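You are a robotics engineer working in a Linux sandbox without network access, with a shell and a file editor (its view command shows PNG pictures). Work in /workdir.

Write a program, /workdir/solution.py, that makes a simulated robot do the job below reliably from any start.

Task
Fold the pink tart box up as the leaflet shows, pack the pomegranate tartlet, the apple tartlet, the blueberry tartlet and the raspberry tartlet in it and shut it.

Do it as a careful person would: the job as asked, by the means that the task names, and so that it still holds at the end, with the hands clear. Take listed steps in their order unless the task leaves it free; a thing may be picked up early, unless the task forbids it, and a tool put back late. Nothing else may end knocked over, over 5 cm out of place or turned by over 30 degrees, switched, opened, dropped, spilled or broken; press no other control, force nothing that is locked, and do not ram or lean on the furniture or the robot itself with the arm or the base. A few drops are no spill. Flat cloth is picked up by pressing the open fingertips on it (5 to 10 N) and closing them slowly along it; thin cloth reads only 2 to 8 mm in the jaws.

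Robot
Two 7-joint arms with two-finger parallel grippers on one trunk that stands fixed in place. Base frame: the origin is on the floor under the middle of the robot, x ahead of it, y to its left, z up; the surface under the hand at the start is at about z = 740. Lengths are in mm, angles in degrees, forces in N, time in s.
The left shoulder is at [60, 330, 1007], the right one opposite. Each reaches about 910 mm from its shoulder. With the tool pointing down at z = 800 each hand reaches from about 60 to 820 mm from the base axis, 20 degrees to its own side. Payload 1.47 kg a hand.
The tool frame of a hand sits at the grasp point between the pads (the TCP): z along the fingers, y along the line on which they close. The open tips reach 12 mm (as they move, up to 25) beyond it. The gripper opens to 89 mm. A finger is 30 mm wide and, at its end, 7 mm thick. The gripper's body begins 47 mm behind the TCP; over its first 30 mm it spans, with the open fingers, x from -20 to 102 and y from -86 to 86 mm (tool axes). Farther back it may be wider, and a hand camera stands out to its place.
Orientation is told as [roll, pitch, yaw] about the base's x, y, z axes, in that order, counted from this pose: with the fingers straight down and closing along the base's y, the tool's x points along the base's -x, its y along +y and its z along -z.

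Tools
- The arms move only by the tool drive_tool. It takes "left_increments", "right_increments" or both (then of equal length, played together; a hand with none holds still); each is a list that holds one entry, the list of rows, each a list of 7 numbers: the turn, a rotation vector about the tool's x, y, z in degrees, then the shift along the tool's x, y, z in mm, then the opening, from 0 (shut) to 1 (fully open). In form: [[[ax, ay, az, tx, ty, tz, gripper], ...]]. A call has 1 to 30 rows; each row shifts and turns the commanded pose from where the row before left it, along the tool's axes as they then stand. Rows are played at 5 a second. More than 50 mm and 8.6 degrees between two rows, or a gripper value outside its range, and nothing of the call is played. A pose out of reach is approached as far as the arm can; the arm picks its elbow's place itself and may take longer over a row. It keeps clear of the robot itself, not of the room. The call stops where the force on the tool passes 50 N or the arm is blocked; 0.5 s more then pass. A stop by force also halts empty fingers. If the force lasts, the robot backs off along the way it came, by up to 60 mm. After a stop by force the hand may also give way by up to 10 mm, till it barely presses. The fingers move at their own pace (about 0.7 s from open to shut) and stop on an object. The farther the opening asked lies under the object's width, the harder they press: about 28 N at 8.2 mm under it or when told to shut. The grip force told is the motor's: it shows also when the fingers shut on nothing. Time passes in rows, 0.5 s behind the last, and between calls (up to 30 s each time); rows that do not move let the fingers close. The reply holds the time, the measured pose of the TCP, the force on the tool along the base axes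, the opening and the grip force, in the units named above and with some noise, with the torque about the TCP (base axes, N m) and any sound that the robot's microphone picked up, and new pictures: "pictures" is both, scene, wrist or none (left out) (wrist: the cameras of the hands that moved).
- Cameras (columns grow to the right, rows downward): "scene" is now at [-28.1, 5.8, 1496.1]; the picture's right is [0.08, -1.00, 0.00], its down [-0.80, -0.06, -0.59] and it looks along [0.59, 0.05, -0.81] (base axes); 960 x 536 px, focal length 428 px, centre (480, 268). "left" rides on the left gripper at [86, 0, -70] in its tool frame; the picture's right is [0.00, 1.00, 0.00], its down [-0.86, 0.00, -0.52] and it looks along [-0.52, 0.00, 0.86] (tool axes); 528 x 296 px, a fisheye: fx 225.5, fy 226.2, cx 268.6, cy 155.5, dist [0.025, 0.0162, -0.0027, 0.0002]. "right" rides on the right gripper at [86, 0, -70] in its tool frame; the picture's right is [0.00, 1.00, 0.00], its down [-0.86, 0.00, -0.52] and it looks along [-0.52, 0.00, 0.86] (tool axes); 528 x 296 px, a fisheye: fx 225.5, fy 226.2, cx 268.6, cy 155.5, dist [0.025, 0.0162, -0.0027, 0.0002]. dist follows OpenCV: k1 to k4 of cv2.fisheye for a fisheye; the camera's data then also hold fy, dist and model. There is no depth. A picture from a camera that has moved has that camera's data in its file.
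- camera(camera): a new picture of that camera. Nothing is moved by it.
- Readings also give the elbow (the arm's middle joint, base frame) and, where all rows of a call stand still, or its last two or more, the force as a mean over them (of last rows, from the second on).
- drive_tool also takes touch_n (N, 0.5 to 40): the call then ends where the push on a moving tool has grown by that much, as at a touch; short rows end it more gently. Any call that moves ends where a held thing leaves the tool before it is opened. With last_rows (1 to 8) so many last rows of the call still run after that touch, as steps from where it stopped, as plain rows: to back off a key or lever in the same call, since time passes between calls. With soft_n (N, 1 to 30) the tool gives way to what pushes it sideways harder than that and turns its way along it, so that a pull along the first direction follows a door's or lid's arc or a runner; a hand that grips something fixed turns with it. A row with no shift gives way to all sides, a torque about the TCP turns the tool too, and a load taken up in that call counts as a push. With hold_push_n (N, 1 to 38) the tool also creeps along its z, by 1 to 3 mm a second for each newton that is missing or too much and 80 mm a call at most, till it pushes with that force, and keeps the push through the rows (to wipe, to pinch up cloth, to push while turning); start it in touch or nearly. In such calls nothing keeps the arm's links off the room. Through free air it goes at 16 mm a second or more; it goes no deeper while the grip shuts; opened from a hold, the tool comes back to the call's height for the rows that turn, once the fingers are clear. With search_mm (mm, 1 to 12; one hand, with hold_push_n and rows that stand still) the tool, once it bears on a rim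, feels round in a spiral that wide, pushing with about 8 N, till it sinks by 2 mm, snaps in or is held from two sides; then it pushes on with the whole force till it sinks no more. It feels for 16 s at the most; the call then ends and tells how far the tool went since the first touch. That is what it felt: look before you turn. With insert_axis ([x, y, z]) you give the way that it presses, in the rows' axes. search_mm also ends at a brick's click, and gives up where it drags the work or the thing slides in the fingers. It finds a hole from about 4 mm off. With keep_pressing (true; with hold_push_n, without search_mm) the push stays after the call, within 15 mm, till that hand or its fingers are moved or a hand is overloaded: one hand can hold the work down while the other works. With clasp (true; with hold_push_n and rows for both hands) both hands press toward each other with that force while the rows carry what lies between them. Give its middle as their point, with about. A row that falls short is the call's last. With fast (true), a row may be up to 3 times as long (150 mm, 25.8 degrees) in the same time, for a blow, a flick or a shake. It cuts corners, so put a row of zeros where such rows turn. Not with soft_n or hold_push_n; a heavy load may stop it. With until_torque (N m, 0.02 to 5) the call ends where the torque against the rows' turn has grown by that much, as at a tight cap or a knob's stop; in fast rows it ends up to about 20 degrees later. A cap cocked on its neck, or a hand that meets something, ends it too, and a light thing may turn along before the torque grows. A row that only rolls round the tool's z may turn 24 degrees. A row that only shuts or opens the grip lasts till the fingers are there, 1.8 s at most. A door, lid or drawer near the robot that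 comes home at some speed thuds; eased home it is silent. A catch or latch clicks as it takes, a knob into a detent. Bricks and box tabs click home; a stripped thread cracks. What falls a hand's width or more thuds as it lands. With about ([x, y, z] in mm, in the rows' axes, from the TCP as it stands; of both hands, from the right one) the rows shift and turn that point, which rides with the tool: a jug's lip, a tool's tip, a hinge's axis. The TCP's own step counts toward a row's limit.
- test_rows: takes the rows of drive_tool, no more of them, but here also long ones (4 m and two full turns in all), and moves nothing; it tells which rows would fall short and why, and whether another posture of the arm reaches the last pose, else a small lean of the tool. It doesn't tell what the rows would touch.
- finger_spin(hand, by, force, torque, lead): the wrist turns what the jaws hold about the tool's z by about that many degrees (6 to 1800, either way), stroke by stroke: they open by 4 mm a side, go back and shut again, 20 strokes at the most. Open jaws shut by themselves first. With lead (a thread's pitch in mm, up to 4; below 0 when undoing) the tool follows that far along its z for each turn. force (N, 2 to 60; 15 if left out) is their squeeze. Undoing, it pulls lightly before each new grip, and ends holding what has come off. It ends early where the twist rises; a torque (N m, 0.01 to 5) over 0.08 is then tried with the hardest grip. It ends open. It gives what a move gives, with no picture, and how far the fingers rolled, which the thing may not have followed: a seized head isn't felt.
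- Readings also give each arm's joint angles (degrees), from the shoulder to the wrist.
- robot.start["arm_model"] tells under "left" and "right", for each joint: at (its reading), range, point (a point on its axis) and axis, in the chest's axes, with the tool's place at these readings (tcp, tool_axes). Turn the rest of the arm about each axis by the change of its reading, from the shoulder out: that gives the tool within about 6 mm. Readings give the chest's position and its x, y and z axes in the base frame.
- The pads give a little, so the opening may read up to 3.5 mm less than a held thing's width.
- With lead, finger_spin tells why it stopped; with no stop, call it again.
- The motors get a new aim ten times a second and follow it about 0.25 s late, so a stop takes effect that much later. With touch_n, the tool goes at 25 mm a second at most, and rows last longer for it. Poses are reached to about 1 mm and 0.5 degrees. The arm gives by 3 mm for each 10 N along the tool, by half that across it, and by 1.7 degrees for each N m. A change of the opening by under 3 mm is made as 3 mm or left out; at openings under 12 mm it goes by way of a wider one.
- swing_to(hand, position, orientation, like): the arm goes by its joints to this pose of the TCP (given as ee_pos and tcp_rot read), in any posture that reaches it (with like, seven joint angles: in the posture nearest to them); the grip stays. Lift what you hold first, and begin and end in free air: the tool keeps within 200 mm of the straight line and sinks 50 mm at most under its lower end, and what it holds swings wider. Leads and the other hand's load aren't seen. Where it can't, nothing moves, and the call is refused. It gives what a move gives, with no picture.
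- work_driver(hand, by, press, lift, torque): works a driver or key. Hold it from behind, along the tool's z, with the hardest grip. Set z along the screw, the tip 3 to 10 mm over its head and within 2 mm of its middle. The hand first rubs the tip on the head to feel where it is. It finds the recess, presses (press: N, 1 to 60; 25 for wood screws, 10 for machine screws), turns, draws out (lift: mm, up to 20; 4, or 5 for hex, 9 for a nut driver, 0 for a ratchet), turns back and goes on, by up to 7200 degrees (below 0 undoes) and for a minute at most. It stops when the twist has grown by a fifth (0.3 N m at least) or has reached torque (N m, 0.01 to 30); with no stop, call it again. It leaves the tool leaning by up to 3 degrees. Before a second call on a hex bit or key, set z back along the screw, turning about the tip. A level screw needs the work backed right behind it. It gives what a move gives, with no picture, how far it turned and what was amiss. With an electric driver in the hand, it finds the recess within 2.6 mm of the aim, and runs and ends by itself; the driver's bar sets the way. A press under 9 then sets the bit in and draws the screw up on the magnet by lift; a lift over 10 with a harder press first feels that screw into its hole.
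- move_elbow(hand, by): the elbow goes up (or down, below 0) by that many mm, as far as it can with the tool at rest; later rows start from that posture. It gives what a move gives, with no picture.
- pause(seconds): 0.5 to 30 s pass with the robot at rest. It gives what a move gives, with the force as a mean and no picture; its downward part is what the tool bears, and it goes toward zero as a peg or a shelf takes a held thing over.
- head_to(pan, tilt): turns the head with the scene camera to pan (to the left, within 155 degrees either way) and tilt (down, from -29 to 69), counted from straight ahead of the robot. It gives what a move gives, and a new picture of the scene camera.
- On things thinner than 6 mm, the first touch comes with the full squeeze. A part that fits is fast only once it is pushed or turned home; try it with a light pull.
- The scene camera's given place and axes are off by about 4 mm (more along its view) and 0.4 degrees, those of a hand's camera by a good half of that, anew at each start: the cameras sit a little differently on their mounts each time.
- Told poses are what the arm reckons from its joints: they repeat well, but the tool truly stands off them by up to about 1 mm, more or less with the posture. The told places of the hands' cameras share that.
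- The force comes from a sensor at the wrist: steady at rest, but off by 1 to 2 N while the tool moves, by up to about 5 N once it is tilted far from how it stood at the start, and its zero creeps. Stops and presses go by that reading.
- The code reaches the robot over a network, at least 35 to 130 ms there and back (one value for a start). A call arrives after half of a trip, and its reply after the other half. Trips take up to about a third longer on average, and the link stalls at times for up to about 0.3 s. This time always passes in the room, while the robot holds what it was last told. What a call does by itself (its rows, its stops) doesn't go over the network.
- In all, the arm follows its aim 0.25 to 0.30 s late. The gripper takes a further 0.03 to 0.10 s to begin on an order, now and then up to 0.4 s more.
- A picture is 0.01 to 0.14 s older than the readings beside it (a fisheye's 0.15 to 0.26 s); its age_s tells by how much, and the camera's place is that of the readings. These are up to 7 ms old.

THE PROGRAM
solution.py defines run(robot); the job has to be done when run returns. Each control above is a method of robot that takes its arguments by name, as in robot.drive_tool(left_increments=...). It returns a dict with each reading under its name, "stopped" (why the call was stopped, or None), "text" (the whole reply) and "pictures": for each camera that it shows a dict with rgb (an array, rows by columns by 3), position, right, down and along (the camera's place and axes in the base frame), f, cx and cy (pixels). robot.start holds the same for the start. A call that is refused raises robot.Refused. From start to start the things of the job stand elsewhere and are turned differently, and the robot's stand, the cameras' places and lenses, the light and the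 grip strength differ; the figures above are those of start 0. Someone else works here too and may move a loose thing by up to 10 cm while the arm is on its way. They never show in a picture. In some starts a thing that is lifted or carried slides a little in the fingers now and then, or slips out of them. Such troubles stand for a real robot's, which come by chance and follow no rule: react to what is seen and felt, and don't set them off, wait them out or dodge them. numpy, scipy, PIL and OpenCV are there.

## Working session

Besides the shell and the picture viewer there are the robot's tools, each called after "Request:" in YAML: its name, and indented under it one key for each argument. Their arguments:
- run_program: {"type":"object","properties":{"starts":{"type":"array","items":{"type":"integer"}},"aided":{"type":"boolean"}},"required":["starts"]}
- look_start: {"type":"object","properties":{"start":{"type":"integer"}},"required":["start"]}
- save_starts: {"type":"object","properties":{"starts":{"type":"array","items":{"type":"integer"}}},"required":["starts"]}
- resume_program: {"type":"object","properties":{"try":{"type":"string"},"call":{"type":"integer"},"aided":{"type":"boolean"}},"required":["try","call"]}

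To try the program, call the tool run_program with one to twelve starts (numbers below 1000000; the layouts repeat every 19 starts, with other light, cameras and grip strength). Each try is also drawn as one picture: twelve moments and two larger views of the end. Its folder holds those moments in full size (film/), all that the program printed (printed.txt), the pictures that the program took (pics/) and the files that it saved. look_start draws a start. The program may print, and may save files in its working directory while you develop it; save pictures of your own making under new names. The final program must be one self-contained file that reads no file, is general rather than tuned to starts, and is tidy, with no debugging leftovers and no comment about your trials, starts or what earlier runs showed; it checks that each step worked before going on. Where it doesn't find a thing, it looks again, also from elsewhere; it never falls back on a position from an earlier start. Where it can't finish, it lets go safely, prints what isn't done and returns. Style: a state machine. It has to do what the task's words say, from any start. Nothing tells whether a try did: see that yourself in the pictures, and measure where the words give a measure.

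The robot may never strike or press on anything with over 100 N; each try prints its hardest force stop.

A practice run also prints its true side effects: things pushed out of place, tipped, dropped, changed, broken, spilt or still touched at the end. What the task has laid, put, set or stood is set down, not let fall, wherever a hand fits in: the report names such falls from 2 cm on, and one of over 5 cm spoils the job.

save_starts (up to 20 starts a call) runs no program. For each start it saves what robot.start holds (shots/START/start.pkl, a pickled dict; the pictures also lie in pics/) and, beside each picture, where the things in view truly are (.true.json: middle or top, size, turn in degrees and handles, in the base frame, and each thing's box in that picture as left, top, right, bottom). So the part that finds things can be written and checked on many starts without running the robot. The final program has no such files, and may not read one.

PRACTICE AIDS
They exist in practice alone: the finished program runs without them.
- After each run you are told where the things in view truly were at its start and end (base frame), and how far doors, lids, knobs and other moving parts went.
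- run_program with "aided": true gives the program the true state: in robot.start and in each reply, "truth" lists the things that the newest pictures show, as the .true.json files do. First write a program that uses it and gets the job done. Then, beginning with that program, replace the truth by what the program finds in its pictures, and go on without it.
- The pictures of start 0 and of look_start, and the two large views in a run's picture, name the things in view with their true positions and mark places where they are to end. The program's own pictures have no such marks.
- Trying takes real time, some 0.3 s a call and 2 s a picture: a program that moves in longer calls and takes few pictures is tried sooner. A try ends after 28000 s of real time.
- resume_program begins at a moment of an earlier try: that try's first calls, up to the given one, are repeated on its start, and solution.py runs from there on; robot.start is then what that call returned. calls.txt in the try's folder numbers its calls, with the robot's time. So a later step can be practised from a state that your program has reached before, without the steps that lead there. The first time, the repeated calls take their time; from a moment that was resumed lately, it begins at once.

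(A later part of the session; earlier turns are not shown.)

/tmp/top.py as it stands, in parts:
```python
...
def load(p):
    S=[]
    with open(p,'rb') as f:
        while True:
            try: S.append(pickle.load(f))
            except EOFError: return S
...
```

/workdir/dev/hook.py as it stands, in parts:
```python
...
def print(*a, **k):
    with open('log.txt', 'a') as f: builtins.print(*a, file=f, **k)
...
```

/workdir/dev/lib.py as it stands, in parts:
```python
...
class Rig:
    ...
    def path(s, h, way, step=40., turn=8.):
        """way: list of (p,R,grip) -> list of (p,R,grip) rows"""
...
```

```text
truly, at the start (base frame, mm): pink tart box middle [440.0, -36.0, 741.0], turned 17.0 degrees; pomegranate tartlet middle [687.0, 85.0, 761.0], turned -92.0 degrees; pink tart box inside top [440.0, -34.0, 743.0], turned 17.0 degrees; apple tartlet middle [684.0, -7.0, 761.0], turned -52.0 degrees; blueberry tartlet middle [681.0, -99.0, 761.0], turned -12.0 degrees; raspberry tartlet middle [677.0, -191.0, 761.0], turned 28.0 degrees; pink tart box back wall middle [405.0, 76.0, 741.0], turned to -0.0 degrees (shut 90.0, open 0.0); pink tart box right back ear middle [512.0, 109.0, 741.0], turned to 0.0 degrees (shut 90.0, open 0.0); pink tart box lid middle [372.0, 183.0, 741.0], turned to -0.0 degrees (shut 90.0, open 0.0); pink tart box right lid wing middle [468.0, 217.0, 741.0], turned to 0.0 degrees (shut 90.0, open 0.0); pink tart box left front ear middle [368.0, -181.0, 741.0], turned to -0.0 degrees (shut 90.0, open 0.0); pink tart box wall top middle [484.0, -175.0, 741.0], turned to -0.0 degrees (shut 90.0, open 0.0); pink tart box front wall middle [475.0, -148.0, 741.0], turned to -0.0 degrees (shut 90.0, open 0.0); pink tart box inner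 wall middle [492.0, -202.0, 741.0], turned to -0.0 degrees (shut 90.0, open 0.0); pink tart box right side middle [547.0, -2.0, 741.0], turned to 0.0 degrees (shut 90.0, open 0.0); pink tart box left back ear middle [298.0, 42.0, 741.0], turned to 0.0 degrees (shut 90.0, open 0.0)
truly, at the end (base frame, mm): pink tart box middle [440.0, -147.0, 741.0], turned -1.0 degrees; pomegranate tartlet middle [405.0, -110.0, 756.0], turned -118.0 degrees; pink tart box inside top [440.0, -145.0, 743.0], turned -1.0 degrees; apple tartlet middle [406.0, -180.0, 756.0], turned -34.0 degrees; blueberry tartlet middle [475.0, -183.0, 756.0], turned -79.0 degrees; raspberry tartlet middle [476.0, -110.0, 756.0], turned 56.0 degrees; lolly stick middle [570.0, 410.0, 795.0], turned -90.0 degrees; lolly stick middle [570.0, 455.0, 795.0], turned -90.0 degrees; lolly stick middle [620.0, 410.0, 795.0], turned -90.0 degrees; lolly stick middle [620.0, 455.0, 795.0], turned -90.0 degrees; stand post middle [570.0, 500.0, 793.0], turned -90.0 degrees; yellow mould lid middle [488.0, 422.0, 750.0], turned -90.0 degrees; red mould lid middle [410.0, 422.0, 750.0], turned -90.0 degrees; blue mould lid middle [488.0, 500.0, 750.0], turned -90.0 degrees; stand post middle [620.0, 500.0, 793.0], turned -90.0 degrees; green mould lid middle [410.0, 500.0, 750.0], turned -90.0 degrees
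truly, parts that move: pink tart box back wall turns from 90 (shut) to 0 (open) degrees: -0 at the start, -0 to 90.5 on the way, 90.5 at the end; pink tart box right back ear turns from 90 (shut) to 0 (open) degrees: 0 at the start, -43.7 to 159.8 on the way, 90 at the end; pink tart box lid turns from 90 (shut) to 0 (open) degrees: -0 at the start, -2.8 to 92.6 on the way, 92.6 at the end; pink tart box right lid wing turns from 90 (shut) to 0 (open) degrees: 0 at the start, 0 to 140 on the way, 90.7 at the end; pink tart box left front ear turns from 90 (shut) to 0 (open) degrees: -0 at the start, -53.2 to 127.5 on the way, 89.6 at the end; pink tart box wall top turns from 90 (shut) to 0 (open) degrees: -0 at the start, -0 to 97.8 on the way, 93.5 at the end; pink tart box front wall turns from 90 (shut) to 0 (open) degrees: -0 at the start, -0 to 90.5 on the way, 89.5 at the end; pink tart box inner wall turns from 90 (shut) to 0 (open) degrees: -0 at the start, -0 to 110.2 on the way, 85.7 at the end
pack: stopped in row 6 (right hand): the held thing left the tool; the commanded pose is now the measured one
The box is folded, packed and shut.

start 242: the program ran to its end; ended at 710 s after 347 calls; force stops 0; side effects: none; picture: runs/054_start242/film.png
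truly, at the start (base frame, mm): pink tart box middle [477.0, -178.0, 741.0], turned 18.0 degrees; pomegranate tartlet middle [677.0, 59.0, 761.0], turned -86.0 degrees; pink tart box inside top [476.0, -176.0, 743.0], turned 18.0 degrees; apple tartlet middle [684.0, -33.0, 761.0], turned -46.0 degrees; blueberry tartlet middle [691.0, -125.0, 761.0], turned -6.0 degrees; raspberry tartlet middle [698.0, -216.0, 761.0], turned 34.0 degrees; pink tart box right lid wing middle [500.0, 75.0, 741.0], turned to 0.0 degrees (shut 90.0, open 0.0); pink tart box lid flap middle [371.0, 142.0, 741.0], turned to 0.0 degrees (shut 90.0, open 0.0); pink tart box lid middle [405.0, 40.0, 741.0], turned to 0.0 degrees (shut 90.0, open 0.0); pink tart box left lid wing middle [307.0, 11.0, 741.0], turned to 0.0 degrees (shut 90.0, open 0.0); pink tart box right back ear middle [546.0, -31.0, 741.0], turned to 0.0 degrees (shut 90.0, open 0.0); pink tart box back wall middle [440.0, -66.0, 741.0], turned to -0.0 degrees (shut 90.0, open 0.0); lolly stick middle [570.0, 360.0, 795.0], turned -90.0 degrees; pink tart box left front ear middle [407.0, -324.0, 741.0], turned to -0.0 degrees (shut 90.0, open 0.0); pink tart box left side middle [370.0, -213.0, 741.0], turned to 0.0 degrees (shut 90.0, open 0.0); lolly stick middle [620.0, 360.0, 795.0], turned -90.0 degrees
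truly, at the end (base frame, mm): pink tart box middle [442.0, -198.0, 741.0], turned 0.0 degrees; pomegranate tartlet middle [405.0, -160.0, 756.0], turned -162.0 degrees; pink tart box inside top [442.0, -196.0, 743.0], turned 0.0 degrees; apple tartlet middle [406.0, -232.0, 756.0], turned -27.0 degrees; blueberry tartlet middle [477.0, -233.0, 756.0], turned -72.0 degrees; raspberry tartlet middle [475.0, -162.0, 756.0], turned 69.0 degrees; lolly stick middle [570.0, 405.0, 795.0], turned -90.0 degrees; lolly stick middle [570.0, 360.0, 795.0], turned -90.0 degrees; stand post middle [570.0, 450.0, 793.0], turned -90.0 degrees; lolly stick middle [620.0, 405.0, 795.0], turned -90.0 degrees; lolly stick middle [620.0, 360.0, 795.0], turned -90.0 degrees; yellow mould lid middle [488.0, 372.0, 750.0], turned -90.0 degrees; blue mould lid middle [488.0, 450.0, 750.0], turned -90.0 degrees; red mould lid middle [410.0, 372.0, 750.0], turned -90.0 degrees; stand post middle [620.0, 450.0, 793.0], turned -90.0 degrees; green mould lid middle [410.0, 450.0, 750.0], turned -90.0 degrees
truly, parts that move: pink tart box right lid wing turns from 90 (shut) to 0 (open) degrees: 0 at the start, 0 to 143.9 on the way, 92.8 at the end; pink tart box lid flap turns from 90 (shut) to 0 (open) degrees: 0 at the start, 0 to 102.7 on the way, 87.5 at the end; pink tart box lid turns from 90 (shut) to 0 (open) degrees: 0 at the start, -1.7 to 92.1 on the way, 92.1 at the end; pink tart box left lid wing turns from 90 (shut) to 0 (open) degrees: 0 at the start, 0 to 135.9 on the way, 92.2 at the end; pink tart box right back ear turns from 90 (shut) to 0 (open) degrees: 0 at the start, -39.7 to 157.4 on the way, 90 at the end; pink tart box back wall turns from 90 (shut) to 0 (open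) degrees: -0 at the start, -0 to 90.5 on the way, 90.5 at the end; pink tart box left front ear turns from 90 (shut) to 0 (open) degrees: -0 at the start, -54.2 to 126.4 on the way, 89.6 at the end; pink tart box left side turns from 90 (shut) to 0 (open) degrees: 0 at the start, 0 to 153.3 on the way, 90 at the end
calibrate: the blank did not lie still between two pictures
calibrate: the blank did not lie still between two pictures
The box is folded, packed and shut.

start 244: the program ran to its end; ended at 674 s after 346 calls; force stops 0; side effects: none; picture: runs/054_start244/film.png
truly, at the start (base frame, mm): pink tart box middle [402.0, 68.0, 741.0], turned 19.0 degrees; pomegranate tartlet middle [631.0, 134.0, 761.0], turned -90.0 degrees; pink tart box inside top [401.0, 70.0, 743.0], turned 19.0 degrees; apple tartlet middle [630.0, 42.0, 761.0], turned -50.0 degrees; blueberry tartlet middle [630.0, -50.0, 761.0], turned -10.0 degrees; raspberry tartlet middle [629.0, -142.0, 761.0], turned 30.0 degrees; pink tart box inner wall middle [460.0, -96.0, 741.0], turned to -0.0 degrees (shut 90.0, open 0.0); pink tart box wall top middle [450.0, -70.0, 741.0], turned to -0.0 degrees (shut 90.0, open 0.0); pink tart box left front ear middle [335.0, -79.0, 741.0], turned to -0.0 degrees (shut 90.0, open 0.0); pink tart box front wall middle [441.0, -42.0, 741.0], turned to -0.0 degrees (shut 90.0, open 0.0); pink tart box right back ear middle [469.0, 216.0, 741.0], turned to 0.0 degrees (shut 90.0, open 0.0); pink tart box back wall middle [363.0, 179.0, 741.0], turned to -0.0 degrees (shut 90.0, open 0.0); pink tart box right lid wing middle [421.0, 322.0, 741.0], turned to 0.0 degrees (shut 90.0, open 0.0); pink tart box lid middle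 [326.0, 285.0, 741.0], turned to -0.0 degrees (shut 90.0, open 0.0); pink tart box right side middle [508.0, 105.0, 741.0], turned to 0.0 degrees (shut 90.0, open 0.0); pink tart box right front ear middle [546.0, -5.0, 741.0], turned to -0.0 degrees (shut 90.0, open 0.0)
truly, at the end (base frame, mm): pink tart box middle [429.0, -97.0, 741.0], turned 0.0 degrees; pomegranate tartlet middle [395.0, -63.0, 756.0], turned -121.0 degrees; pink tart box inside top [429.0, -95.0, 743.0], turned 0.0 degrees; apple tartlet middle [393.0, -133.0, 756.0], turned -35.0 degrees; blueberry tartlet middle [464.0, -133.0, 756.0], turned -79.0 degrees; raspberry tartlet middle [465.0, -63.0, 756.0], turned 56.0 degrees; lolly stick middle [520.0, 460.0, 795.0], turned -90.0 degrees; lolly stick middle [520.0, 505.0, 795.0], turned -90.0 degrees; lolly stick middle [570.0, 460.0, 795.0], turned -90.0 degrees; lolly stick middle [570.0, 505.0, 795.0], turned -90.0 degrees; stand post middle [520.0, 550.0, 793.0], turned -90.0 degrees; yellow mould lid middle [438.0, 472.0, 750.0], turned -90.0 degrees; stand post middle [570.0, 550.0, 793.0], turned -90.0 degrees; drying block middle [545.0, 505.0, 753.0], turned -90.0 degrees; red mould lid middle [360.0, 472.0, 750.0], turned -90.0 degrees; blue mould lid middle [438.0, 550.0, 750.0], turned -90.0 degrees
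truly, parts that move: pink tart box inner wall turns from 90 (shut) to 0 (open) degrees: -0 at the start, -0 to 113.1 on the way, 88.5 at the end; pink tart box wall top turns from 90 (shut) to 0 (open) degrees: -0 at the start, -0 to 97.9 on the way, 90.7 at the end; pink tart box left front ear turns from 90 (shut) to 0 (open) degrees: -0 at the start, -54 to 125.6 on the way, 89.6 at the end; pink tart box front wall turns from 90 (shut) to 0 (open) degrees: -0 at the start, -0 to 90.5 on the way, 89.4 at the end; pink tart box right back ear turns from 90 (shut) to 0 (open) degrees: 0 at the start, -47.4 to 160.9 on the way, 90.1 at the end; pink tart box back wall turns from 90 (shut) to 0 (open) degrees: -0 at the start, -0 to 90.5 on the way, 90.5 at the end; pink tart box right lid wing turns from 90 (shut) to 0 (open) degrees: 0 at the start, 0 to 142.6 on the way, 91.9 at the end; pink tart box lid turns from 90 (shut) to 0 (open) degrees: -0 at the start, -2 to 92.3 on the way, 92.3 at the end
pack: stopped in row 6 (right hand): the held thing left the tool; the commanded pose is now the measured one
The box is folded, packed and shut.
```

```bash
cd /workdir && python3 - <<'E'
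import glob, cv2, numpy as np
ims=[]
for d in sorted(glob.glob('runs/054_*')):
    p=sorted(glob.glob(d+'/pics/*scene.png'))[-1]
    im=cv2.imread(p)[120:480,380:860]
    cv2.putText(im,d[-3:],(8,28),0,0.9,(0,0,255),2); ims.append(im)
cv2.imwrite('/tmp/ends054.png',np.vstack([np.hstack(ims[i:i+4]) for i in range(0,12,4)]))
E
ls runs/054_start236/pics | tail -12; for s in 233 237 241 244; do echo == $s; grep -n -B3 -A6 "left the tool" runs/054_start$s/calls.txt | tail -10 | cut -c1-260; done
```

```text
340_right.json
340_right.png
342_right.json
342_right.png
352_right.json
352_right.png
358_right.json
358_right.png
360_right.json
360_right.png
376_scene.json
376_scene.png
== 233
== 237
== 241
== 244
```

View /tmp/ends054.png

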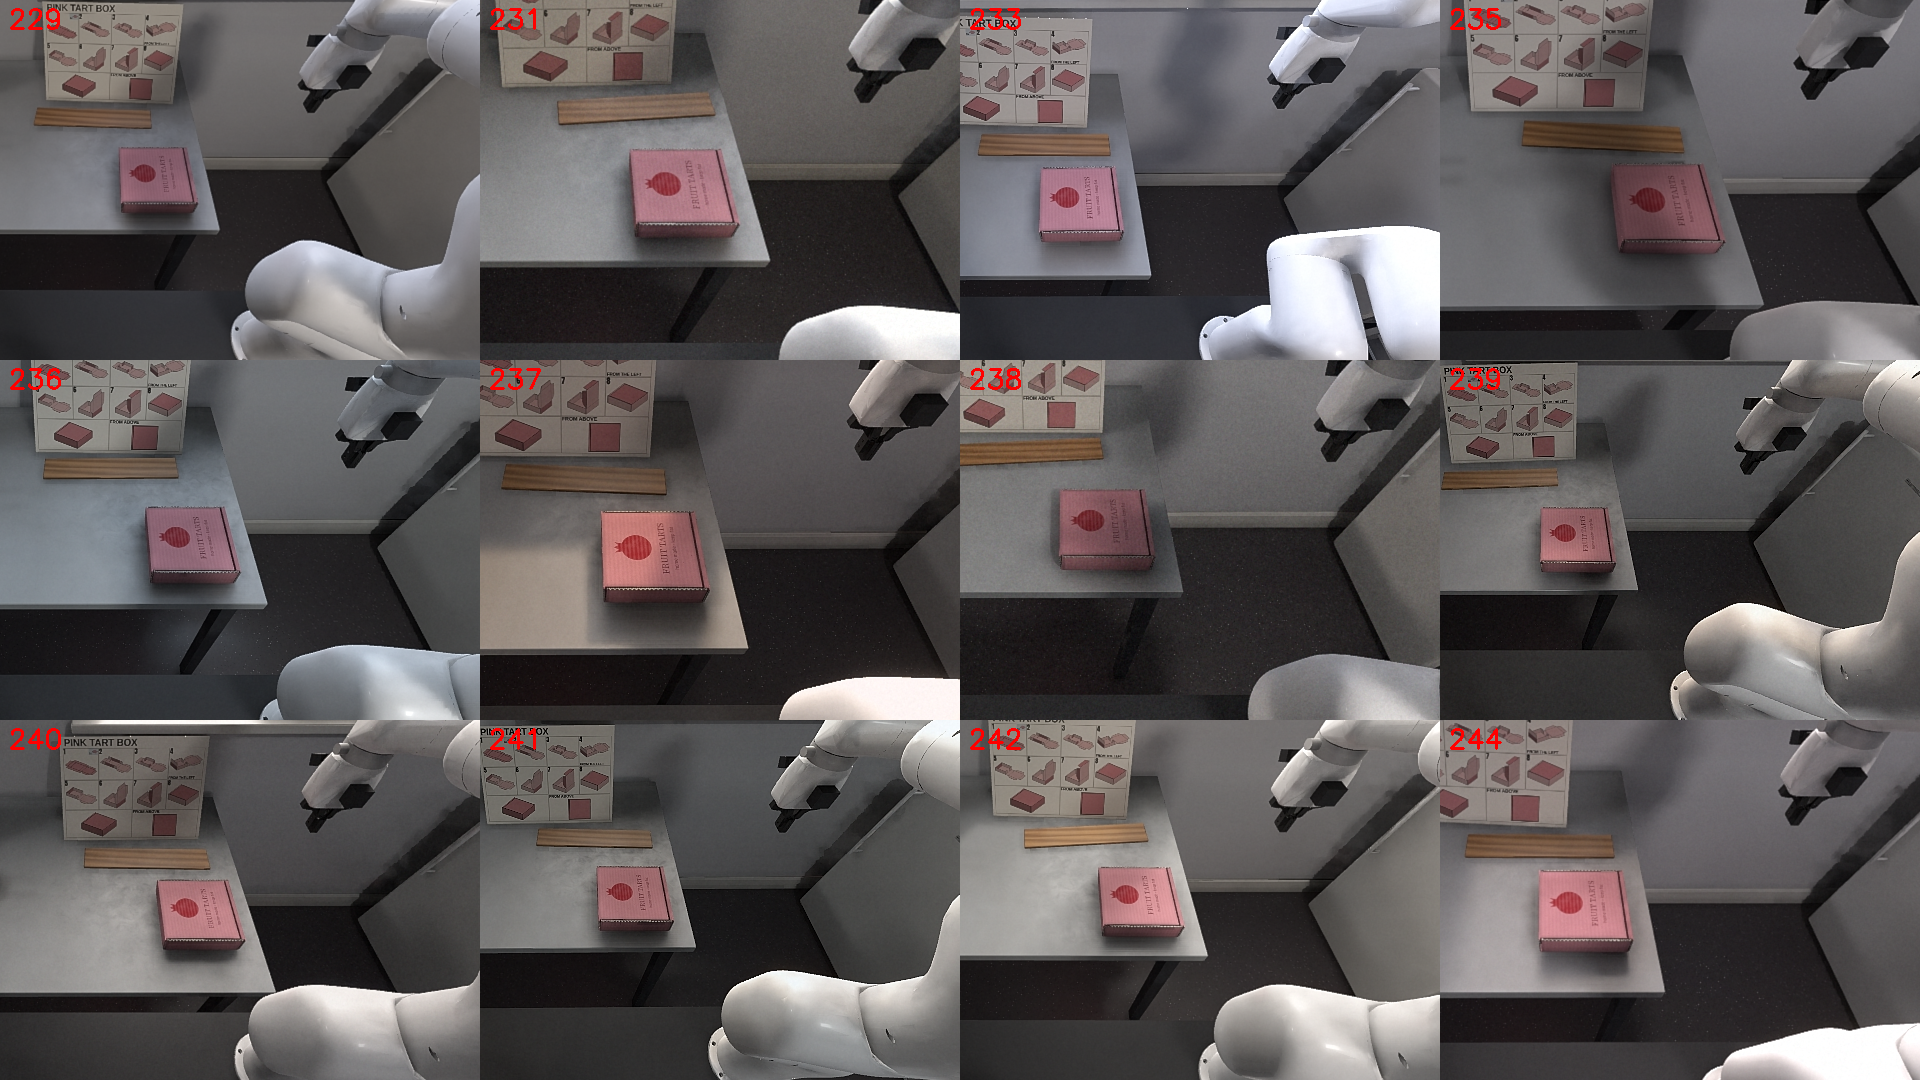

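```bash
cd /workdir && python3 - <<'E'
import glob, cv2, numpy as np
ims=[]
for d in sorted(glob.glob('runs/054_*')):
    p=sorted(glob.glob(d+'/pics/*right.png'))[-1]
    im=cv2.imread(p)
    cv2.putText(im,d[-3:],(8,28),0,0.9,(0,0,255),2); ims.append(im)
cv2.imwrite('/tmp/in054.png',np.vstack([np.hstack(ims[i:i+3]) for i in range(0,12,3)]))
E
head -5 runs/054_start233/calls.txt | cut -c1-300; for s in 233 237 241 244; do echo == $s; grep -n -i "stop" runs/054_start$s/calls.txt | cut -c1-220; done
```

```text
1 3.4 s swing_to
2 6.9 s swing_to
3 8.0 s head_to
4 13.5 s drive_tool
5 13.6 s camera
== 233
== 237
== 241
== 244
```

View /tmp/in054.png

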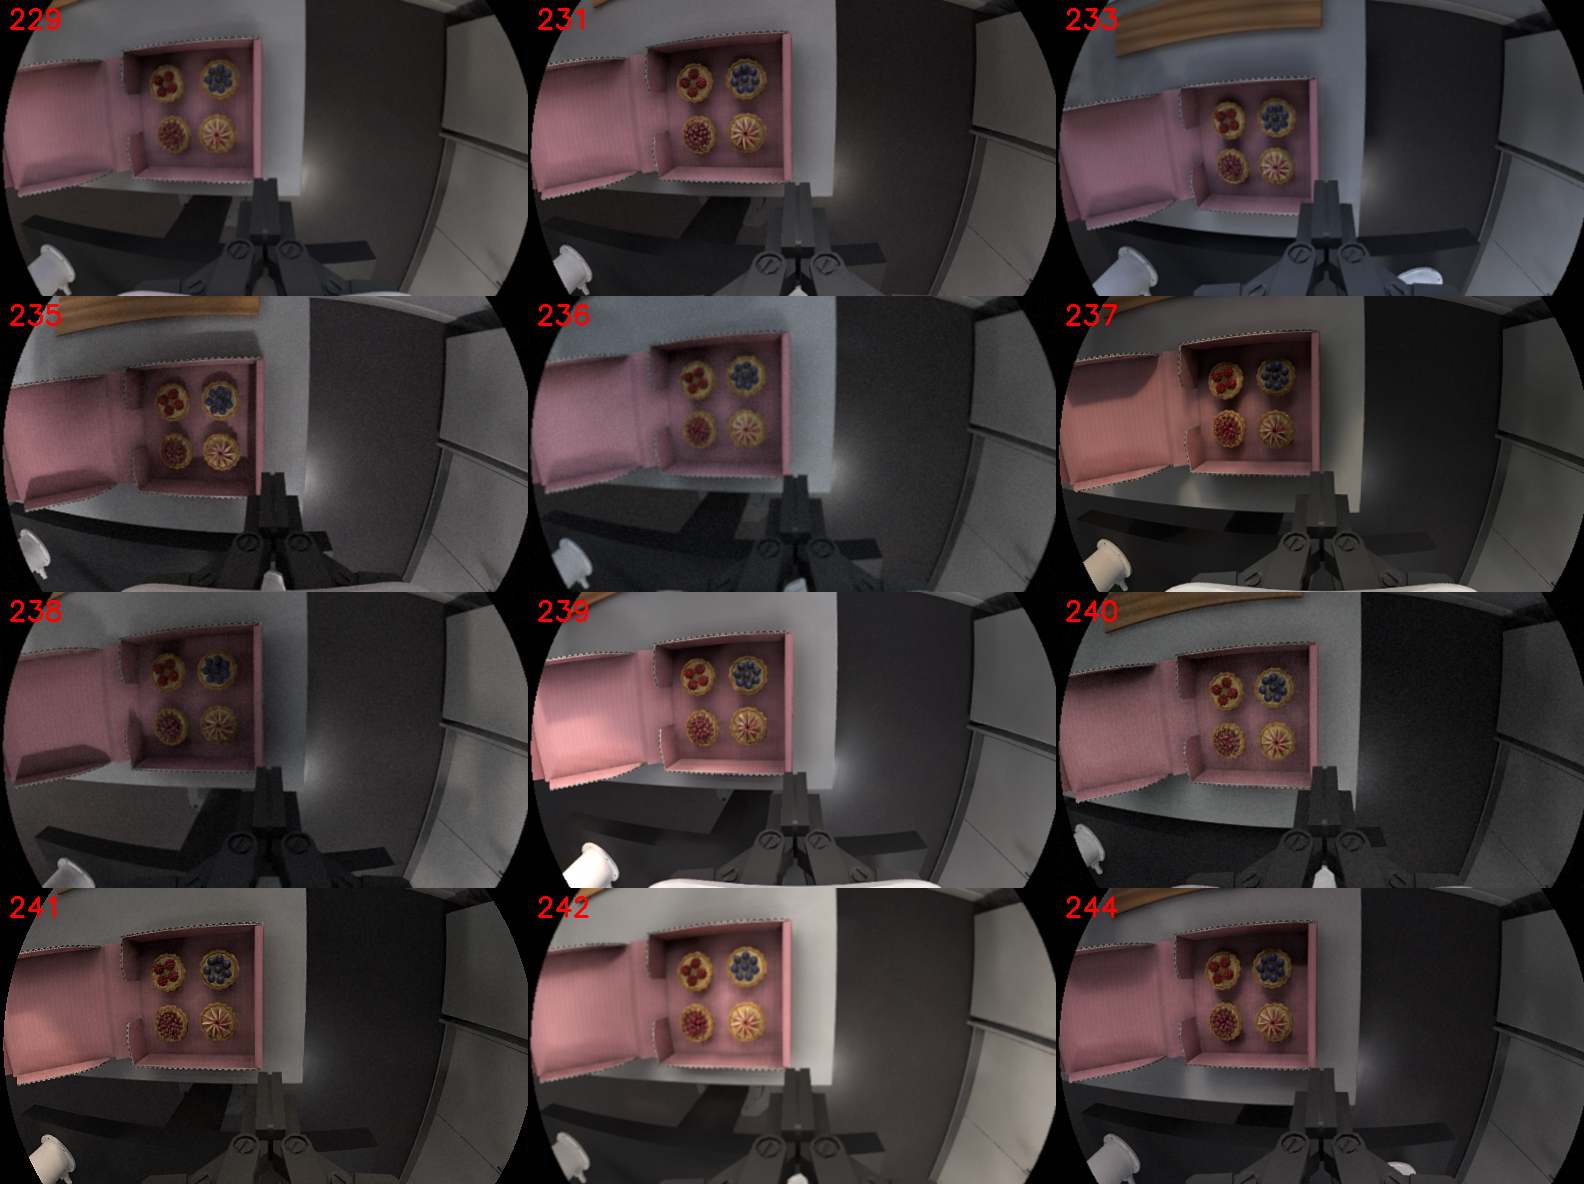

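```bash
cd /workdir && for s in 233 237 241 244; do echo == $s; python3 - $s <<'E'
import sys, glob, json, os
d='runs/054_start'+sys.argv[1]
fs=sorted(glob.glob(d+'/pics/*.json'))
for f in fs[-24:]:
    j=json.load(open(f)); p=j.get('position') or j.get('pos')
    print(os.path.basename(f)[:-5], [round(v) for v in p], end=' | ')
print()
E
done; tail -95 runs/054_start233/calls.txt | tr '\n' ';' | sed 's/drive_tool/d/g'
```

```text
== 233
273_left [439, 256, 1129] | 277_right [620, 228, 1059] | 279_right [621, 227, 930] | 290_right [388, -59, 904] | 295_right [388, -59, 984] | 298_right [623, 133, 1058] | 301_right [624, 132, 928] | 311_right [387, -30, 905] | 321_right [439, -104, 1100] | 323_right [568, 46, 1080] | 325_right [569, -104, 1080] | 328_left [569, 197, 1079] | 331_right [500, -47, 1080] | 333_right [439, -187, 1080] | 335_right [626, 36, 1059] | 337_right [623, 37, 929] | 348_right [457, -130, 905] | 353_right [457, -131, 983] | 356_right [631, -65, 1059] | 358_right [629, -65, 929] | 369_right [453, 39, 905] | 374_right [453, 39, 984] | 376_right [440, -147, 1050] | 391_scene [-26, 0, 1498] | 
== 237
207_left [449, 55, 1050] | 229_left [449, 56, 1050] | 251_left [449, 55, 1050] | 263_left [449, 156, 1130] | 272_left [449, 157, 1130] | 276_left [720, 98, 1059] | 278_left [722, 99, 929] | 289_left [445, -159, 904] | 294_left [444, -158, 983] | 298_right [709, 64, 1056] | 300_right [709, 66, 926] | 311_right [443, -129, 904] | 316_right [444, -130, 985] | 319_right [708, -30, 1057] | 321_right [706, -30, 927] | 332_right [513, -228, 905] | 337_right [513, -229, 984] | 340_right [709, -136, 1058] | 343_right [708, -134, 928] | 353_right [514, -59, 905] | 362_right [448, -204, 1100] | 365_right [646, -6, 1080] | 367_right [448, -242, 1050] | 382_scene [-26, 0,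 1498] | 
== 241
269_left [461, 154, 1131] | 273_left [752, 61, 1060] | 276_left [754, 63, 930] | 287_left [456, -161, 904] | 293_left [455, -160, 984] | 297_right [749, 22, 1057] | 299_right [748, 20, 928] | 310_right [457, -131, 906] | 321_right [460, -206, 1100] | 323_right [681, -45, 1081] | 325_right [681, -196, 1081] | 328_left [681, 104, 1080] | 331_right [569, -145, 1081] | 334_right [439, -285, 1080] | 336_right [748, -74, 1059] | 338_right [744, -74, 929] | 349_right [523, -232, 905] | 355_right [524, -232, 984] | 358_right [745, -175, 1059] | 360_right [745, -174, 929] | 370_right [525, -64, 904] | 375_right [525, -63, 984] | 377_right [458, -247, 1049] | 393_scene [-26, 0, 1498] | 
== 244
240_left [449, 104, 1049] | 262_left [450, 104, 1051] | 274_left [449, 204, 1130] | 282_left [453, 205, 1130] | 286_left [698, 109, 1058] | 288_left [698, 110, 929] | 299_left [445, -113, 905] | 304_left [444, -113, 984] | 309_right [689, 83, 1057] | 311_right [690, 82, 927] | 321_right [444, -84, 904] | 326_right [445, -85, 985] | 330_right [695, -21, 1058] | 332_right [694, -20, 928] | 342_right [513, -184, 905] | 347_right [514, -184, 983] | 351_right [698, -120, 1058] | 353_right [698, -119, 929] | 363_right [515, -14, 905] | 372_right [449, -159, 1100] | 375_right [631, 0, 1080] | 377_right [632, -149, 1080] | 379_right [448, -198, 1050] | 394_scene [-26, 0, 1498] | 
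250 521.8 s d;251 523.2 s d;252 525.4 s d;253 525.5 s camera;254 526.8 s d;255 530.0 s d;256 530.1 s camera;257 532.0 s d;258 532.1 s camera;259 533.2 s d;260 535.7 s d;261 537.1 s d;262 538.8 s d;263 539.8 s pause;264 540.9 s pause;265 542.5 s d;266 546.8 s d;267 547.8 s d;268 547.9 s camera;269 549.4 s d;270 551.6 s d;271 552.6 s d;272 554.0 s d;273 555.3 s d;274 556.5 s d;275 558.2 s d;276 560.4 s d;277 560.5 s camera;278 563.1 s d;279 563.1 s camera;280 565.1 s d;281 565.1 s camera;282 568.0 s d;283 571.0 s d;284 571.1 s camera;285 573.9 s d;286 577.1 s d;287 577.2 s camera;288 579.2 s d;289 579.3 s camera;290 581.8 s d;291 581.9 s camera;292 583.8 s d;293 583.9 s camera;294 585.0 s d;295 587.5 s d;296 588.9 s d;297 590.6 s d;298 591.6 s pause;299 592.7 s pause;300 594.3 s d;301 598.4 s d;302 599.4 s d;303 599.5 s camera;304 604.6 s d;305 606.7 s d;306 608.1 s d;307 610.5 s d;308 610.7 s camera;309 612.0 s d;310 614.9 s d;311 614.9 s camera;312 616.9 s d;313 616.9 s camera;314 618.1 s d;315 620.6 s d;316 622.1 s d;317 623.7 s d;318 624.8 s pause;319 625.8 s pause;320 627.5 s d;321 630.7 s d;322 631.7 s d;323 631.8 s camera;324 633.6 s d;325 635.5 s d;326 636.9 s d;327 639.3 s d;328 639.4 s camera;329 641.8 s d;330 641.8 s camera;331 645.4 s d;332 647.6 s d;333 652.5 s d;334 658.5 s d;335 662.5 s d;336 664.6 s d;337 667.0 s d;338 669.2 s d;339 674.8 s pause;340 677.5 s d;341 681.1 s d;342 683.0 s d;343 685.5 s d;344 685.6 s camera;
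```

```bash
cd /workdir && python3 - <<'E'
import cv2, numpy as np
rows=[]
for s,fs in ((233,('311_right','321_right','333_right')),(241,('310_right','321_right','334_right')),(237,('353_right','362_right','367_right')),(244,('363_right','372_right','379_right'))):
    r=[]
    for f in fs:
        im=cv2.imread(f'runs/054_start{s}/pics/{f}.png'); cv2.putText(im,f'{s} {f}',(8,22),0,0.7,(0,0,255),2); r.append(im)
    rows.append(np.hstack(r))
cv2.imwrite('/tmp/left054.png',np.vstack(rows))
E
for s in 241 237 244; do echo == $s; tail -100 runs/054_start$s/calls.txt | tr '\n' ';' | sed 's/drive_tool/d/g; s/ s / /g'; echo; done
```

```text
== 241
247 523.7 d;248 525.5 d;249 526.9 d;250 529.2 d;251 529.2 camera;252 530.6 d;253 533.8 d;254 537.5 d;255 537.5 camera;256 539.5 d;257 539.6 camera;258 540.9 d;259 543.3 d;260 544.7 d;261 546.5 d;262 547.4 d;263 548.4 pause;264 549.5 pause;265 551.1 d;266 555.8 d;267 556.8 d;268 556.9 camera;269 558.6 d;270 560.6 d;271 561.7 d;272 563.1 d;273 564.3 d;274 565.6 d;275 567.3 d;276 569.5 d;277 570.8 move_elbow;278 570.9 camera;279 573.8 d;280 573.9 camera;281 575.8 d;282 575.9 camera;283 579.0 d;284 581.9 d;285 582.0 camera;286 584.5 d;287 587.1 d;288 587.2 camera;289 589.4 d;290 589.5 camera;291 592.5 d;292 592.5 camera;293 594.5 d;294 594.6 camera;295 595.7 d;296 599.0 d;297 600.4 d;298 602.4 d;299 603.4 d;300 604.5 pause;301 605.5 pause;302 607.2 d;303 611.6 d;304 612.7 d;305 612.8 camera;306 617.0 d;307 618.8 d;308 620.2 d;309 622.7 d;310 622.8 camera;311 624.1 d;312 626.8 d;313 626.8 camera;314 628.8 d;315 628.9 camera;316 630.0 d;317 632.5 d;318 633.9 d;319 635.7 d;320 636.7 pause;321 637.8 pause;322 639.5 d;323 643.0 d;324 644.0 d;325 644.1 camera;326 645.6 d;327 647.5 d;328 648.9 d;329 651.3 d;330 651.4 camera;331 653.9 d;332 654.0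 camera;333 657.5 d;334 659.2 d;335 664.0 d;336 670.1 d;337 674.1 d;338 676.1 d;339 678.6 d;340 680.8 d;341 686.4 pause;342 688.4 d;343 691.6 d;344 693.5 d;345 696.3 d;346 696.4 camera;
== 237
235 491.0 d;236 491.1 camera;237 492.1 d;238 494.5 d;239 495.9 d;240 497.5 d;241 498.5 pause;242 499.5 pause;243 501.1 d;244 507.3 d;245 509.0 d;246 509.1 camera;247 510.9 d;248 512.7 d;249 514.0 d;250 516.2 d;251 516.3 camera;252 517.6 d;253 520.7 d;254 524.3 d;255 524.4 camera;256 526.2 d;257 526.3 camera;258 527.5 d;259 529.9 d;260 531.3 d;261 532.8 d;262 533.9 pause;263 534.9 pause;264 536.5 d;265 541.3 d;266 542.2 d;267 542.3 camera;268 543.7 d;269 545.9 d;270 547.3 d;271 549.6 d;272 549.7 camera;273 551.0 d;274 553.3 d;275 553.4 camera;276 555.3 d;277 555.3 camera;278 556.4 d;279 558.8 d;280 560.1 d;281 561.7 d;282 562.8 pause;283 563.8 pause;284 565.4 d;285 569.8 d;286 570.7 d;287 570.8 camera;288 574.1 d;289 575.9 d;290 577.3 d;291 579.6 d;292 579.7 camera;293 581.0 d;294 583.5 d;295 583.6 camera;296 585.5 d;297 585.5 camera;298 586.6 d;299 588.9 d;300 590.3 d;301 591.9 d;302 592.9 pause;303 594.0 pause;304 595.5 d;305 598.8 d;306 599.8 d;307 599.8 camera;308 601.4 d;309 603.3 d;310 604.3 d;311 605.7 d;312 606.9 d;313 608.0 d;314 609.6 d;315 611.8 d;316 611.8 camera;317 617.8 d;318 617.8 camera;319 620.5 d;320 620.6 camera;321 623.9 d;322 625.5 d;323 630.2 d;324 636.2 d;325 640.2 d;326 642.2 d;327 644.5 d;328 646.7 d;329 652.3 pause;330 654.0 d;331 658.0 d;332 659.8 d;333 661.8 d;334 661.8 camera;
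== 244
247 504.3 d;248 506.6 d;249 508.0 d;250 510.1 d;251 511.2 pause;252 512.2 pause;253 513.8 d;254 518.8 d;255 519.8 d;256 519.8 camera;257 521.4 d;258 523.3 d;259 524.7 d;260 526.9 d;261 526.9 camera;262 528.4 d;263 532.1 d;264 535.7 d;265 535.8 camera;266 537.6 d;267 537.7 camera;268 538.7 d;269 541.1 d;270 542.5 d;271 544.6 d;272 545.6 pause;273 546.7 pause;274 548.3 d;275 552.4 d;276 553.4 d;277 553.5 camera;278 554.9 d;279 556.9 d;280 558.3 d;281 560.7 d;282 560.7 camera;283 562.0 d;284 564.4 d;285 564.4 camera;286 566.3 d;287 566.3 camera;288 567.4 d;289 569.8 d;290 571.2 d;291 572.8 d;292 573.8 pause;293 574.8 pause;294 576.4 d;295 580.4 d;296 581.4 d;297 581.4 camera;298 585.6 d;299 587.4 d;300 588.7 d;301 591.1 d;302 591.2 camera;303 592.4 d;304 595.0 d;305 595.1 camera;306 597.0 d;307 597.0 camera;308 598.1 d;309 600.5 d;310 601.8 d;311 604.0 d;312 605.0 pause;313 606.0 pause;314 607.6 d;315 610.8 d;316 611.8 d;317 611.8 camera;318 613.8 d;319 615.8 d;320 616.8 d;321 618.2 d;322 619.3 d;323 620.5 d;324 622.1 d;325 624.3 d;326 624.3 camera;327 627.4 d;328 627.5 camera;329 629.4 d;330 629.4 camera;331 631.5 d;332 631.5 camera;333 634.8 d;334 636.9 d;335 641.7 d;336 647.7 d;337 651.7 d;338 653.6 d;339 656.0 d;340 658.2 d;341 663.8 pause;342 666.3 d;343 669.3 d;344 671.1 d;345 674.0 d;346 674.1 camera;
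```

View /tmp/left054.png

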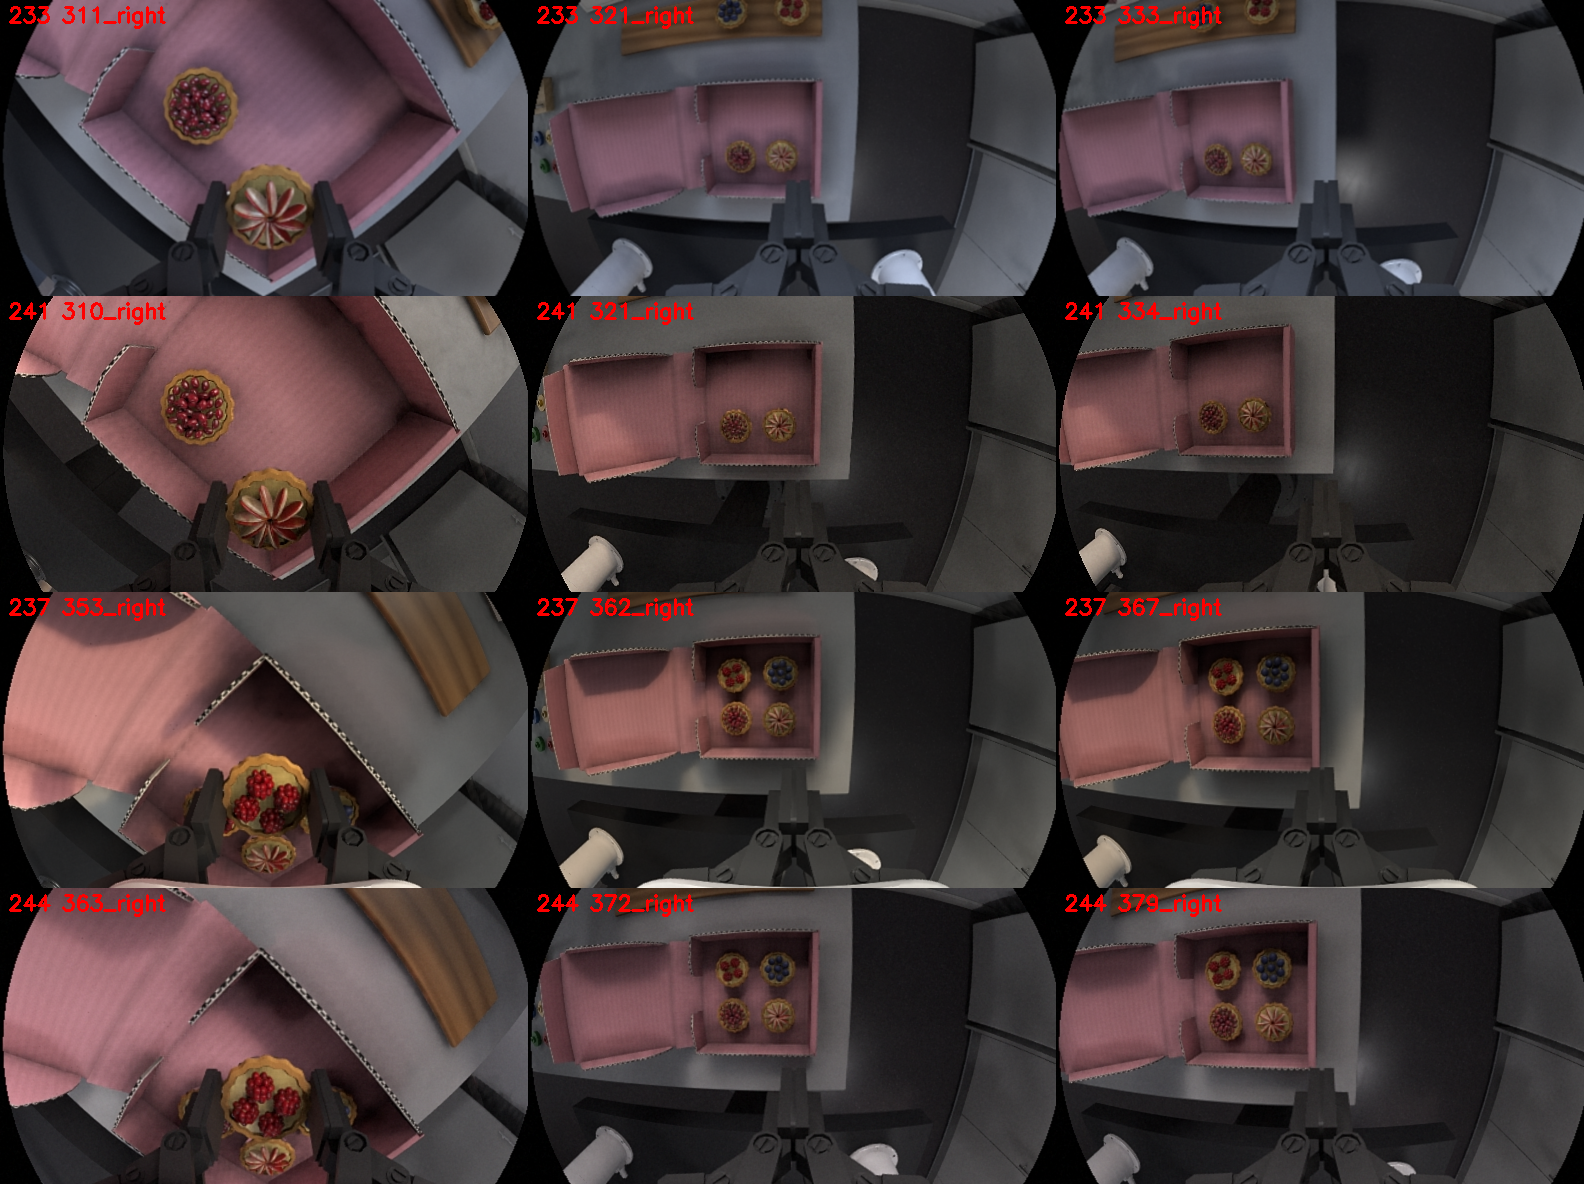

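```bash
cd /workdir && grep -n "def mount_error" -A48 src/b_vision.py; for s in 242 239 240; do echo == $s; python3 - $s <<'E'
import sys, glob, json, os
d='runs/054_start'+sys.argv[1]
fs=sorted(glob.glob(d+'/pics/*.json'))
for f in fs:
    j=json.load(open(f)); p=j.get('position') or j.get('pos')
    print(os.path.basename(f)[:-5], [round(v) for v in p], end=' | ')
print()
E
done
```

```text
255:def mount_error(pictures, box):
256-    """How a hand's camera sits off its told place, from pictures of the flat blank with the hand turned."""
257-    flat = dict.fromkeys(PANELS, 0.0)
258-    matches = [Match(picture, box, flat) for picture in pictures]
259-
260-    def drawings(values):
261-        return [draw_box(remounted(picture, values[:6]), Frame(*values[6:]), flat) for picture in pictures]
262-
263-    def residual(values, blur):
264-        parts = [match.residual(drawing, blur) for match, drawing in zip(matches, drawings(values))]
265-        return np.concatenate(parts + [values[:3] / 2.5, values[3:6] / 0.25])
266-
267-    values = np.r_[np.zeros(6), box.origin[:2], box.yaw]
268-    for blur in (4.0, 2.0, 1.0):
269-        values = descend(residual, values, blur, vec(1.5, 1.5, 3, 0.3, 0.3, 0.5, 1.5, 1.5, 0.5))
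270-    if np.linalg.norm(values[:3]) > 12 or max(map(Match.mismatch, matches, drawings(values))) > 0.05:
271-        raise Mishap('the blank did not lie still between two pictures')
272-    return values[:6]
273-
274-
275-def find_table(picture, corner, reach):
276-    """The table's near right corner, as that of a bright quadrant, within reach of a guess."""
277-    view = TopView(picture, Frame(*corner), (-reach, -reach), (reach + 260, reach + 400), 2)
278-    level = np.log(cv2.blur(view.rgb.sum(axis=2), (3, 3)))
279-    unsure = cv2.dilate(np.uint8((view.resample(pinkness(picture)) > 0.5) | ~view.seen), np.ones((7, 7), np.uint8)) > 0
280-    rise = [np.where(unsure, 0.05, np.clip(np.roll(level, -1, axis) - np.roll(level, 1, axis), -0.8, 0.8))
281-            for axis in (0, 1)]
282-    score = cv2.blur(rise[0], (200, 1), anchor=(0, 0)) + cv2.blur(rise[1], (1, 125), anchor=(0, 0))
283-    column, row = cv2.minMaxLoc(score[2:reach, 2:reach])[3]
284-    return view.place(row + 2, column + 2)[:2]
285-
286-
287-def find_board(picture, box):
288-    """The middle of the long wooden board behind the blank."""
289-    view = TopView(picture, Frame(*box.origin[:2]), (0, -520), (520, 520), 4, height=8)
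290-    red, green, blue = cv2.split(np.log(view.rgb))
291-    wood = np.clip((red + green) / 2 - blue, 0, 0.5) * view.seen
292-    _, score, _, (column, row) = cv2.minMaxLoc(cv2.blur(wood, (91, 17)) - cv2.blur(wood, (109, 35)))
293-    return view.place(row, column) if score > 0.06 else None
294-
295-
296-# In logs: red over green and green over blue, in the middle and in the band of fruit round it;
297-# the band's light over the rim's; the spread of red over green in the fruit.
298-TARTLETS = {'pomegranate': (0.73, -0.05, 0.61, 0.05, -0.37, 0.13), 'apple': (0.41, 0.2, 0.36, 0.25, 0.04, 0.11),
299-            'blueberry': (0.04, -0.08, 0.03, -0.13, -0.4, 0.04), 'raspberry': (0.53, 0.27, 0.72, 0.19, -0.38, 0.3)}
300-
301-
302-def find_tartlets(picture, centre, reach):
303-    """Discs of fruit in a yellow rim within reach of centre: the middle of each one's foot, and its looks."""
== 242
000_left [361, 120, 1079] | 000_right [287, -274, 1143] | 000_scene [-27, -12, 1498] | 004_scene [-26, 0, 1498] | 006_right [454, -117, 1068] | 009_right [454, -118, 1009] | 011_right [454, -118, 1049] | 016_left [459, -122, 1068] | 019_left [459, -121, 1008] | 021_left [458, -121, 1049] | 027_right [520, -230, 1099] | 031_left [456, -122, 1069] | 033_left [456, -123, 1009] | 036_left [456, -123, 1049] | 042_right [518, -228, 1100] | 046_left [457, -122, 1068] | 048_left [457, -122, 1008] | 051_left [456, -122, 1050] | 056_right [684, -74, 1079] | 060_left [481, -128, 1049] | 073_left [459, -193, 1049] | 083_left [461, -194, 1050] | 086_left [463, -179, 1020] | 091_right [474, -409, 1001] | 108_right [474, -411, 1001] | 115_right [473, -411, 1000] | 121_right [474, -411, 1000] | 126_right [475, -411, 1000] | 131_right [475, -411, 1000] | 136_right [471, -302, 1020] | 142_left [458, -65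, 999] | 147_left [458, -64, 1000] | 151_left [457, -65, 999] | 157_left [462, -175, 1020] | 163_right [472, -404, 1000] | 167_right [473, -406, 1000] | 172_right [476, -407, 999] | 191_right [473, -387, 1000] | 206_left [461, 104, 1128] | 210_left [459, 4, 1047] | 228_left [459, 5, 1048] | 250_left [461, 5, 1048] | 271_left [460, 4, 1048] | 284_left [459, 104, 1129] | 293_left [462, 103, 1129] | 297_right [737, 93, 1059] | 299_right [738, 94, 929] | 310_right [455, -210, 904] | 315_right [455, -211, 984] | 318_right [748, -6, 1057] | 320_right [747, -4, 927] | 331_right [454, -182, 905] | 336_right [455, -181, 984] | 339_right [756, -101, 1059] | 341_right [756, -102, 929] | 352_right [524, -281, 905] | 357_right [524, -281, 984] | 360_right [767, -204, 1058] | 362_right [766, -205, 928] | 372_right [525, -111, 904] | 378_right [525, -112, 984] | 380_right [459, -296, 1050] | 395_scene [-26, 0, 1498] | 
== 239
000_left [326, 211, 1130] | 000_right [414, -117, 1042] | 000_scene [-29, -1, 1495] | 004_scene [-26, 0, 1499] | 006_right [438, 4, 1070] | 009_right [439, 4, 1009] | 011_right [439, 4, 1050] | 016_left [439, 1, 1069] | 019_left [440, 1, 1010] | 021_left [440, 1, 1050] | 025_left [683, 130, 1078] | 027_left [447, 0, 1050] | 038_left [462, -92, 1050] | 049_left [462, -91, 1050] | 060_left [464, -95, 1050] | 072_left [463, -94, 1050] | 083_left [465, -94, 1050] | 094_left [465, -95, 1049] | 096_left [468, -80, 1020] | 103_right [481, -310, 1001] | 119_right [481, -310, 1001] | 126_right [481, -312, 1001] | 132_right [480, -311, 1001] | 137_right [481, -311, 1001] | 142_right [482, -311, 1000] | 147_right [475, -201, 1019] | 153_left [458, 31, 1000] | 158_left [460, 31, 1000] | 163_left [460, 31, 999] | 168_left [467, -80, 1019] | 174_right [480, -310, 1001] | 179_right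 [481, -311, 1001] | 183_right [483, -312, 1001] | 202_right [481, -291, 1000] | 219_left [461, 206, 1129] | 222_left [465, 106, 1049] | 243_left [465, 102, 1049] | 265_left [461, 104, 1051] | 286_left [461, 104, 1051] | 298_left [461, 205, 1130] | 307_left [465, 207, 1130] | 311_left [750, 255, 1059] | 313_left [750, 257, 929] | 324_left [459, -109, 905] | 329_left [458, -108, 984] | 332_left [752, 154, 1059] | 334_left [752, 153, 929] | 345_left [460, -79, 905] | 350_left [459, -78, 983] | 353_left [753, 56, 1056] | 355_left [753, 56, 927] | 365_left [528, -179, 904] | 371_left [528, -179, 982] | 375_right [754, 19, 1059] | 377_right [753, 17, 928] | 388_right [528, -10, 905] | 394_right [530, -9, 983] | 396_right [462, -194, 1050] | 412_scene [-26, 0, 1499] | 
== 240
000_left [298, 73, 1123] | 000_right [298, -259, 1152] | 000_scene [-32, -8, 1492] | 004_scene [-26, 0, 1498] | 006_right [439, -78, 1070] | 009_right [438, -79, 1010] | 011_right [437, -78, 1050] | 016_left [439, -80, 1069] | 019_left [440, -80, 1009] | 021_left [439, -79, 1049] | 026_right [594, -134, 1080] | 030_left [439, -92, 1050] | 043_left [440, -244, 1049] | 054_left [439, -245, 1050] | 057_left [440, -228, 1020] | 063_right [440, -457, 1002] | 081_right [440, -459, 1001] | 087_right [439, -460, 1001] | 099_right [441, -459, 1100] | 103_left [439, -227, 1020] | 108_right [440, -456, 1000] | 115_right [442, -457, 1000] | 120_right [443, -457, 1000] | 125_right [443, -457, 1000] | 131_right [439, -348, 1020] | 136_left [439, -112, 1000] | 141_left [440, -113, 1000] | 146_left [440, -114, 999] | 151_left [440, -222, 1018] | 157_right [439, -452, 1000] | 162_right [440, -453, 999] | 167_right [442, -453, 1000] | 186_right [440, -433, 1000] | 202_left [440, 54, 1128] | 206_left [440, -49, 1050] | 224_left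 [439, -48, 1051] | 246_left [440, -48, 1050] | 268_left [439, -47, 1051] | 280_left [439, 52, 1130] | 289_left [439, 51, 1130] | 293_right [662, 37, 1060] | 295_right [661, 37, 930] | 306_right [411, -264, 905] | 311_right [411, -266, 984] | 314_right [664, -62, 1058] | 316_right [662, -60, 928] | 327_right [412, -236, 905] | 332_right [413, -235, 984] | 335_right [665, -164, 1058] | 337_right [664, -163, 928] | 347_right [481, -335, 905] | 353_right [481, -336, 984] | 356_right [667, -268, 1059] | 358_right [666, -267, 929] | 368_right [482, -166, 905] | 374_right [483, -166, 984] | 376_right [440, -350, 1050] | 391_scene [-26, 0, 1498] | 
```

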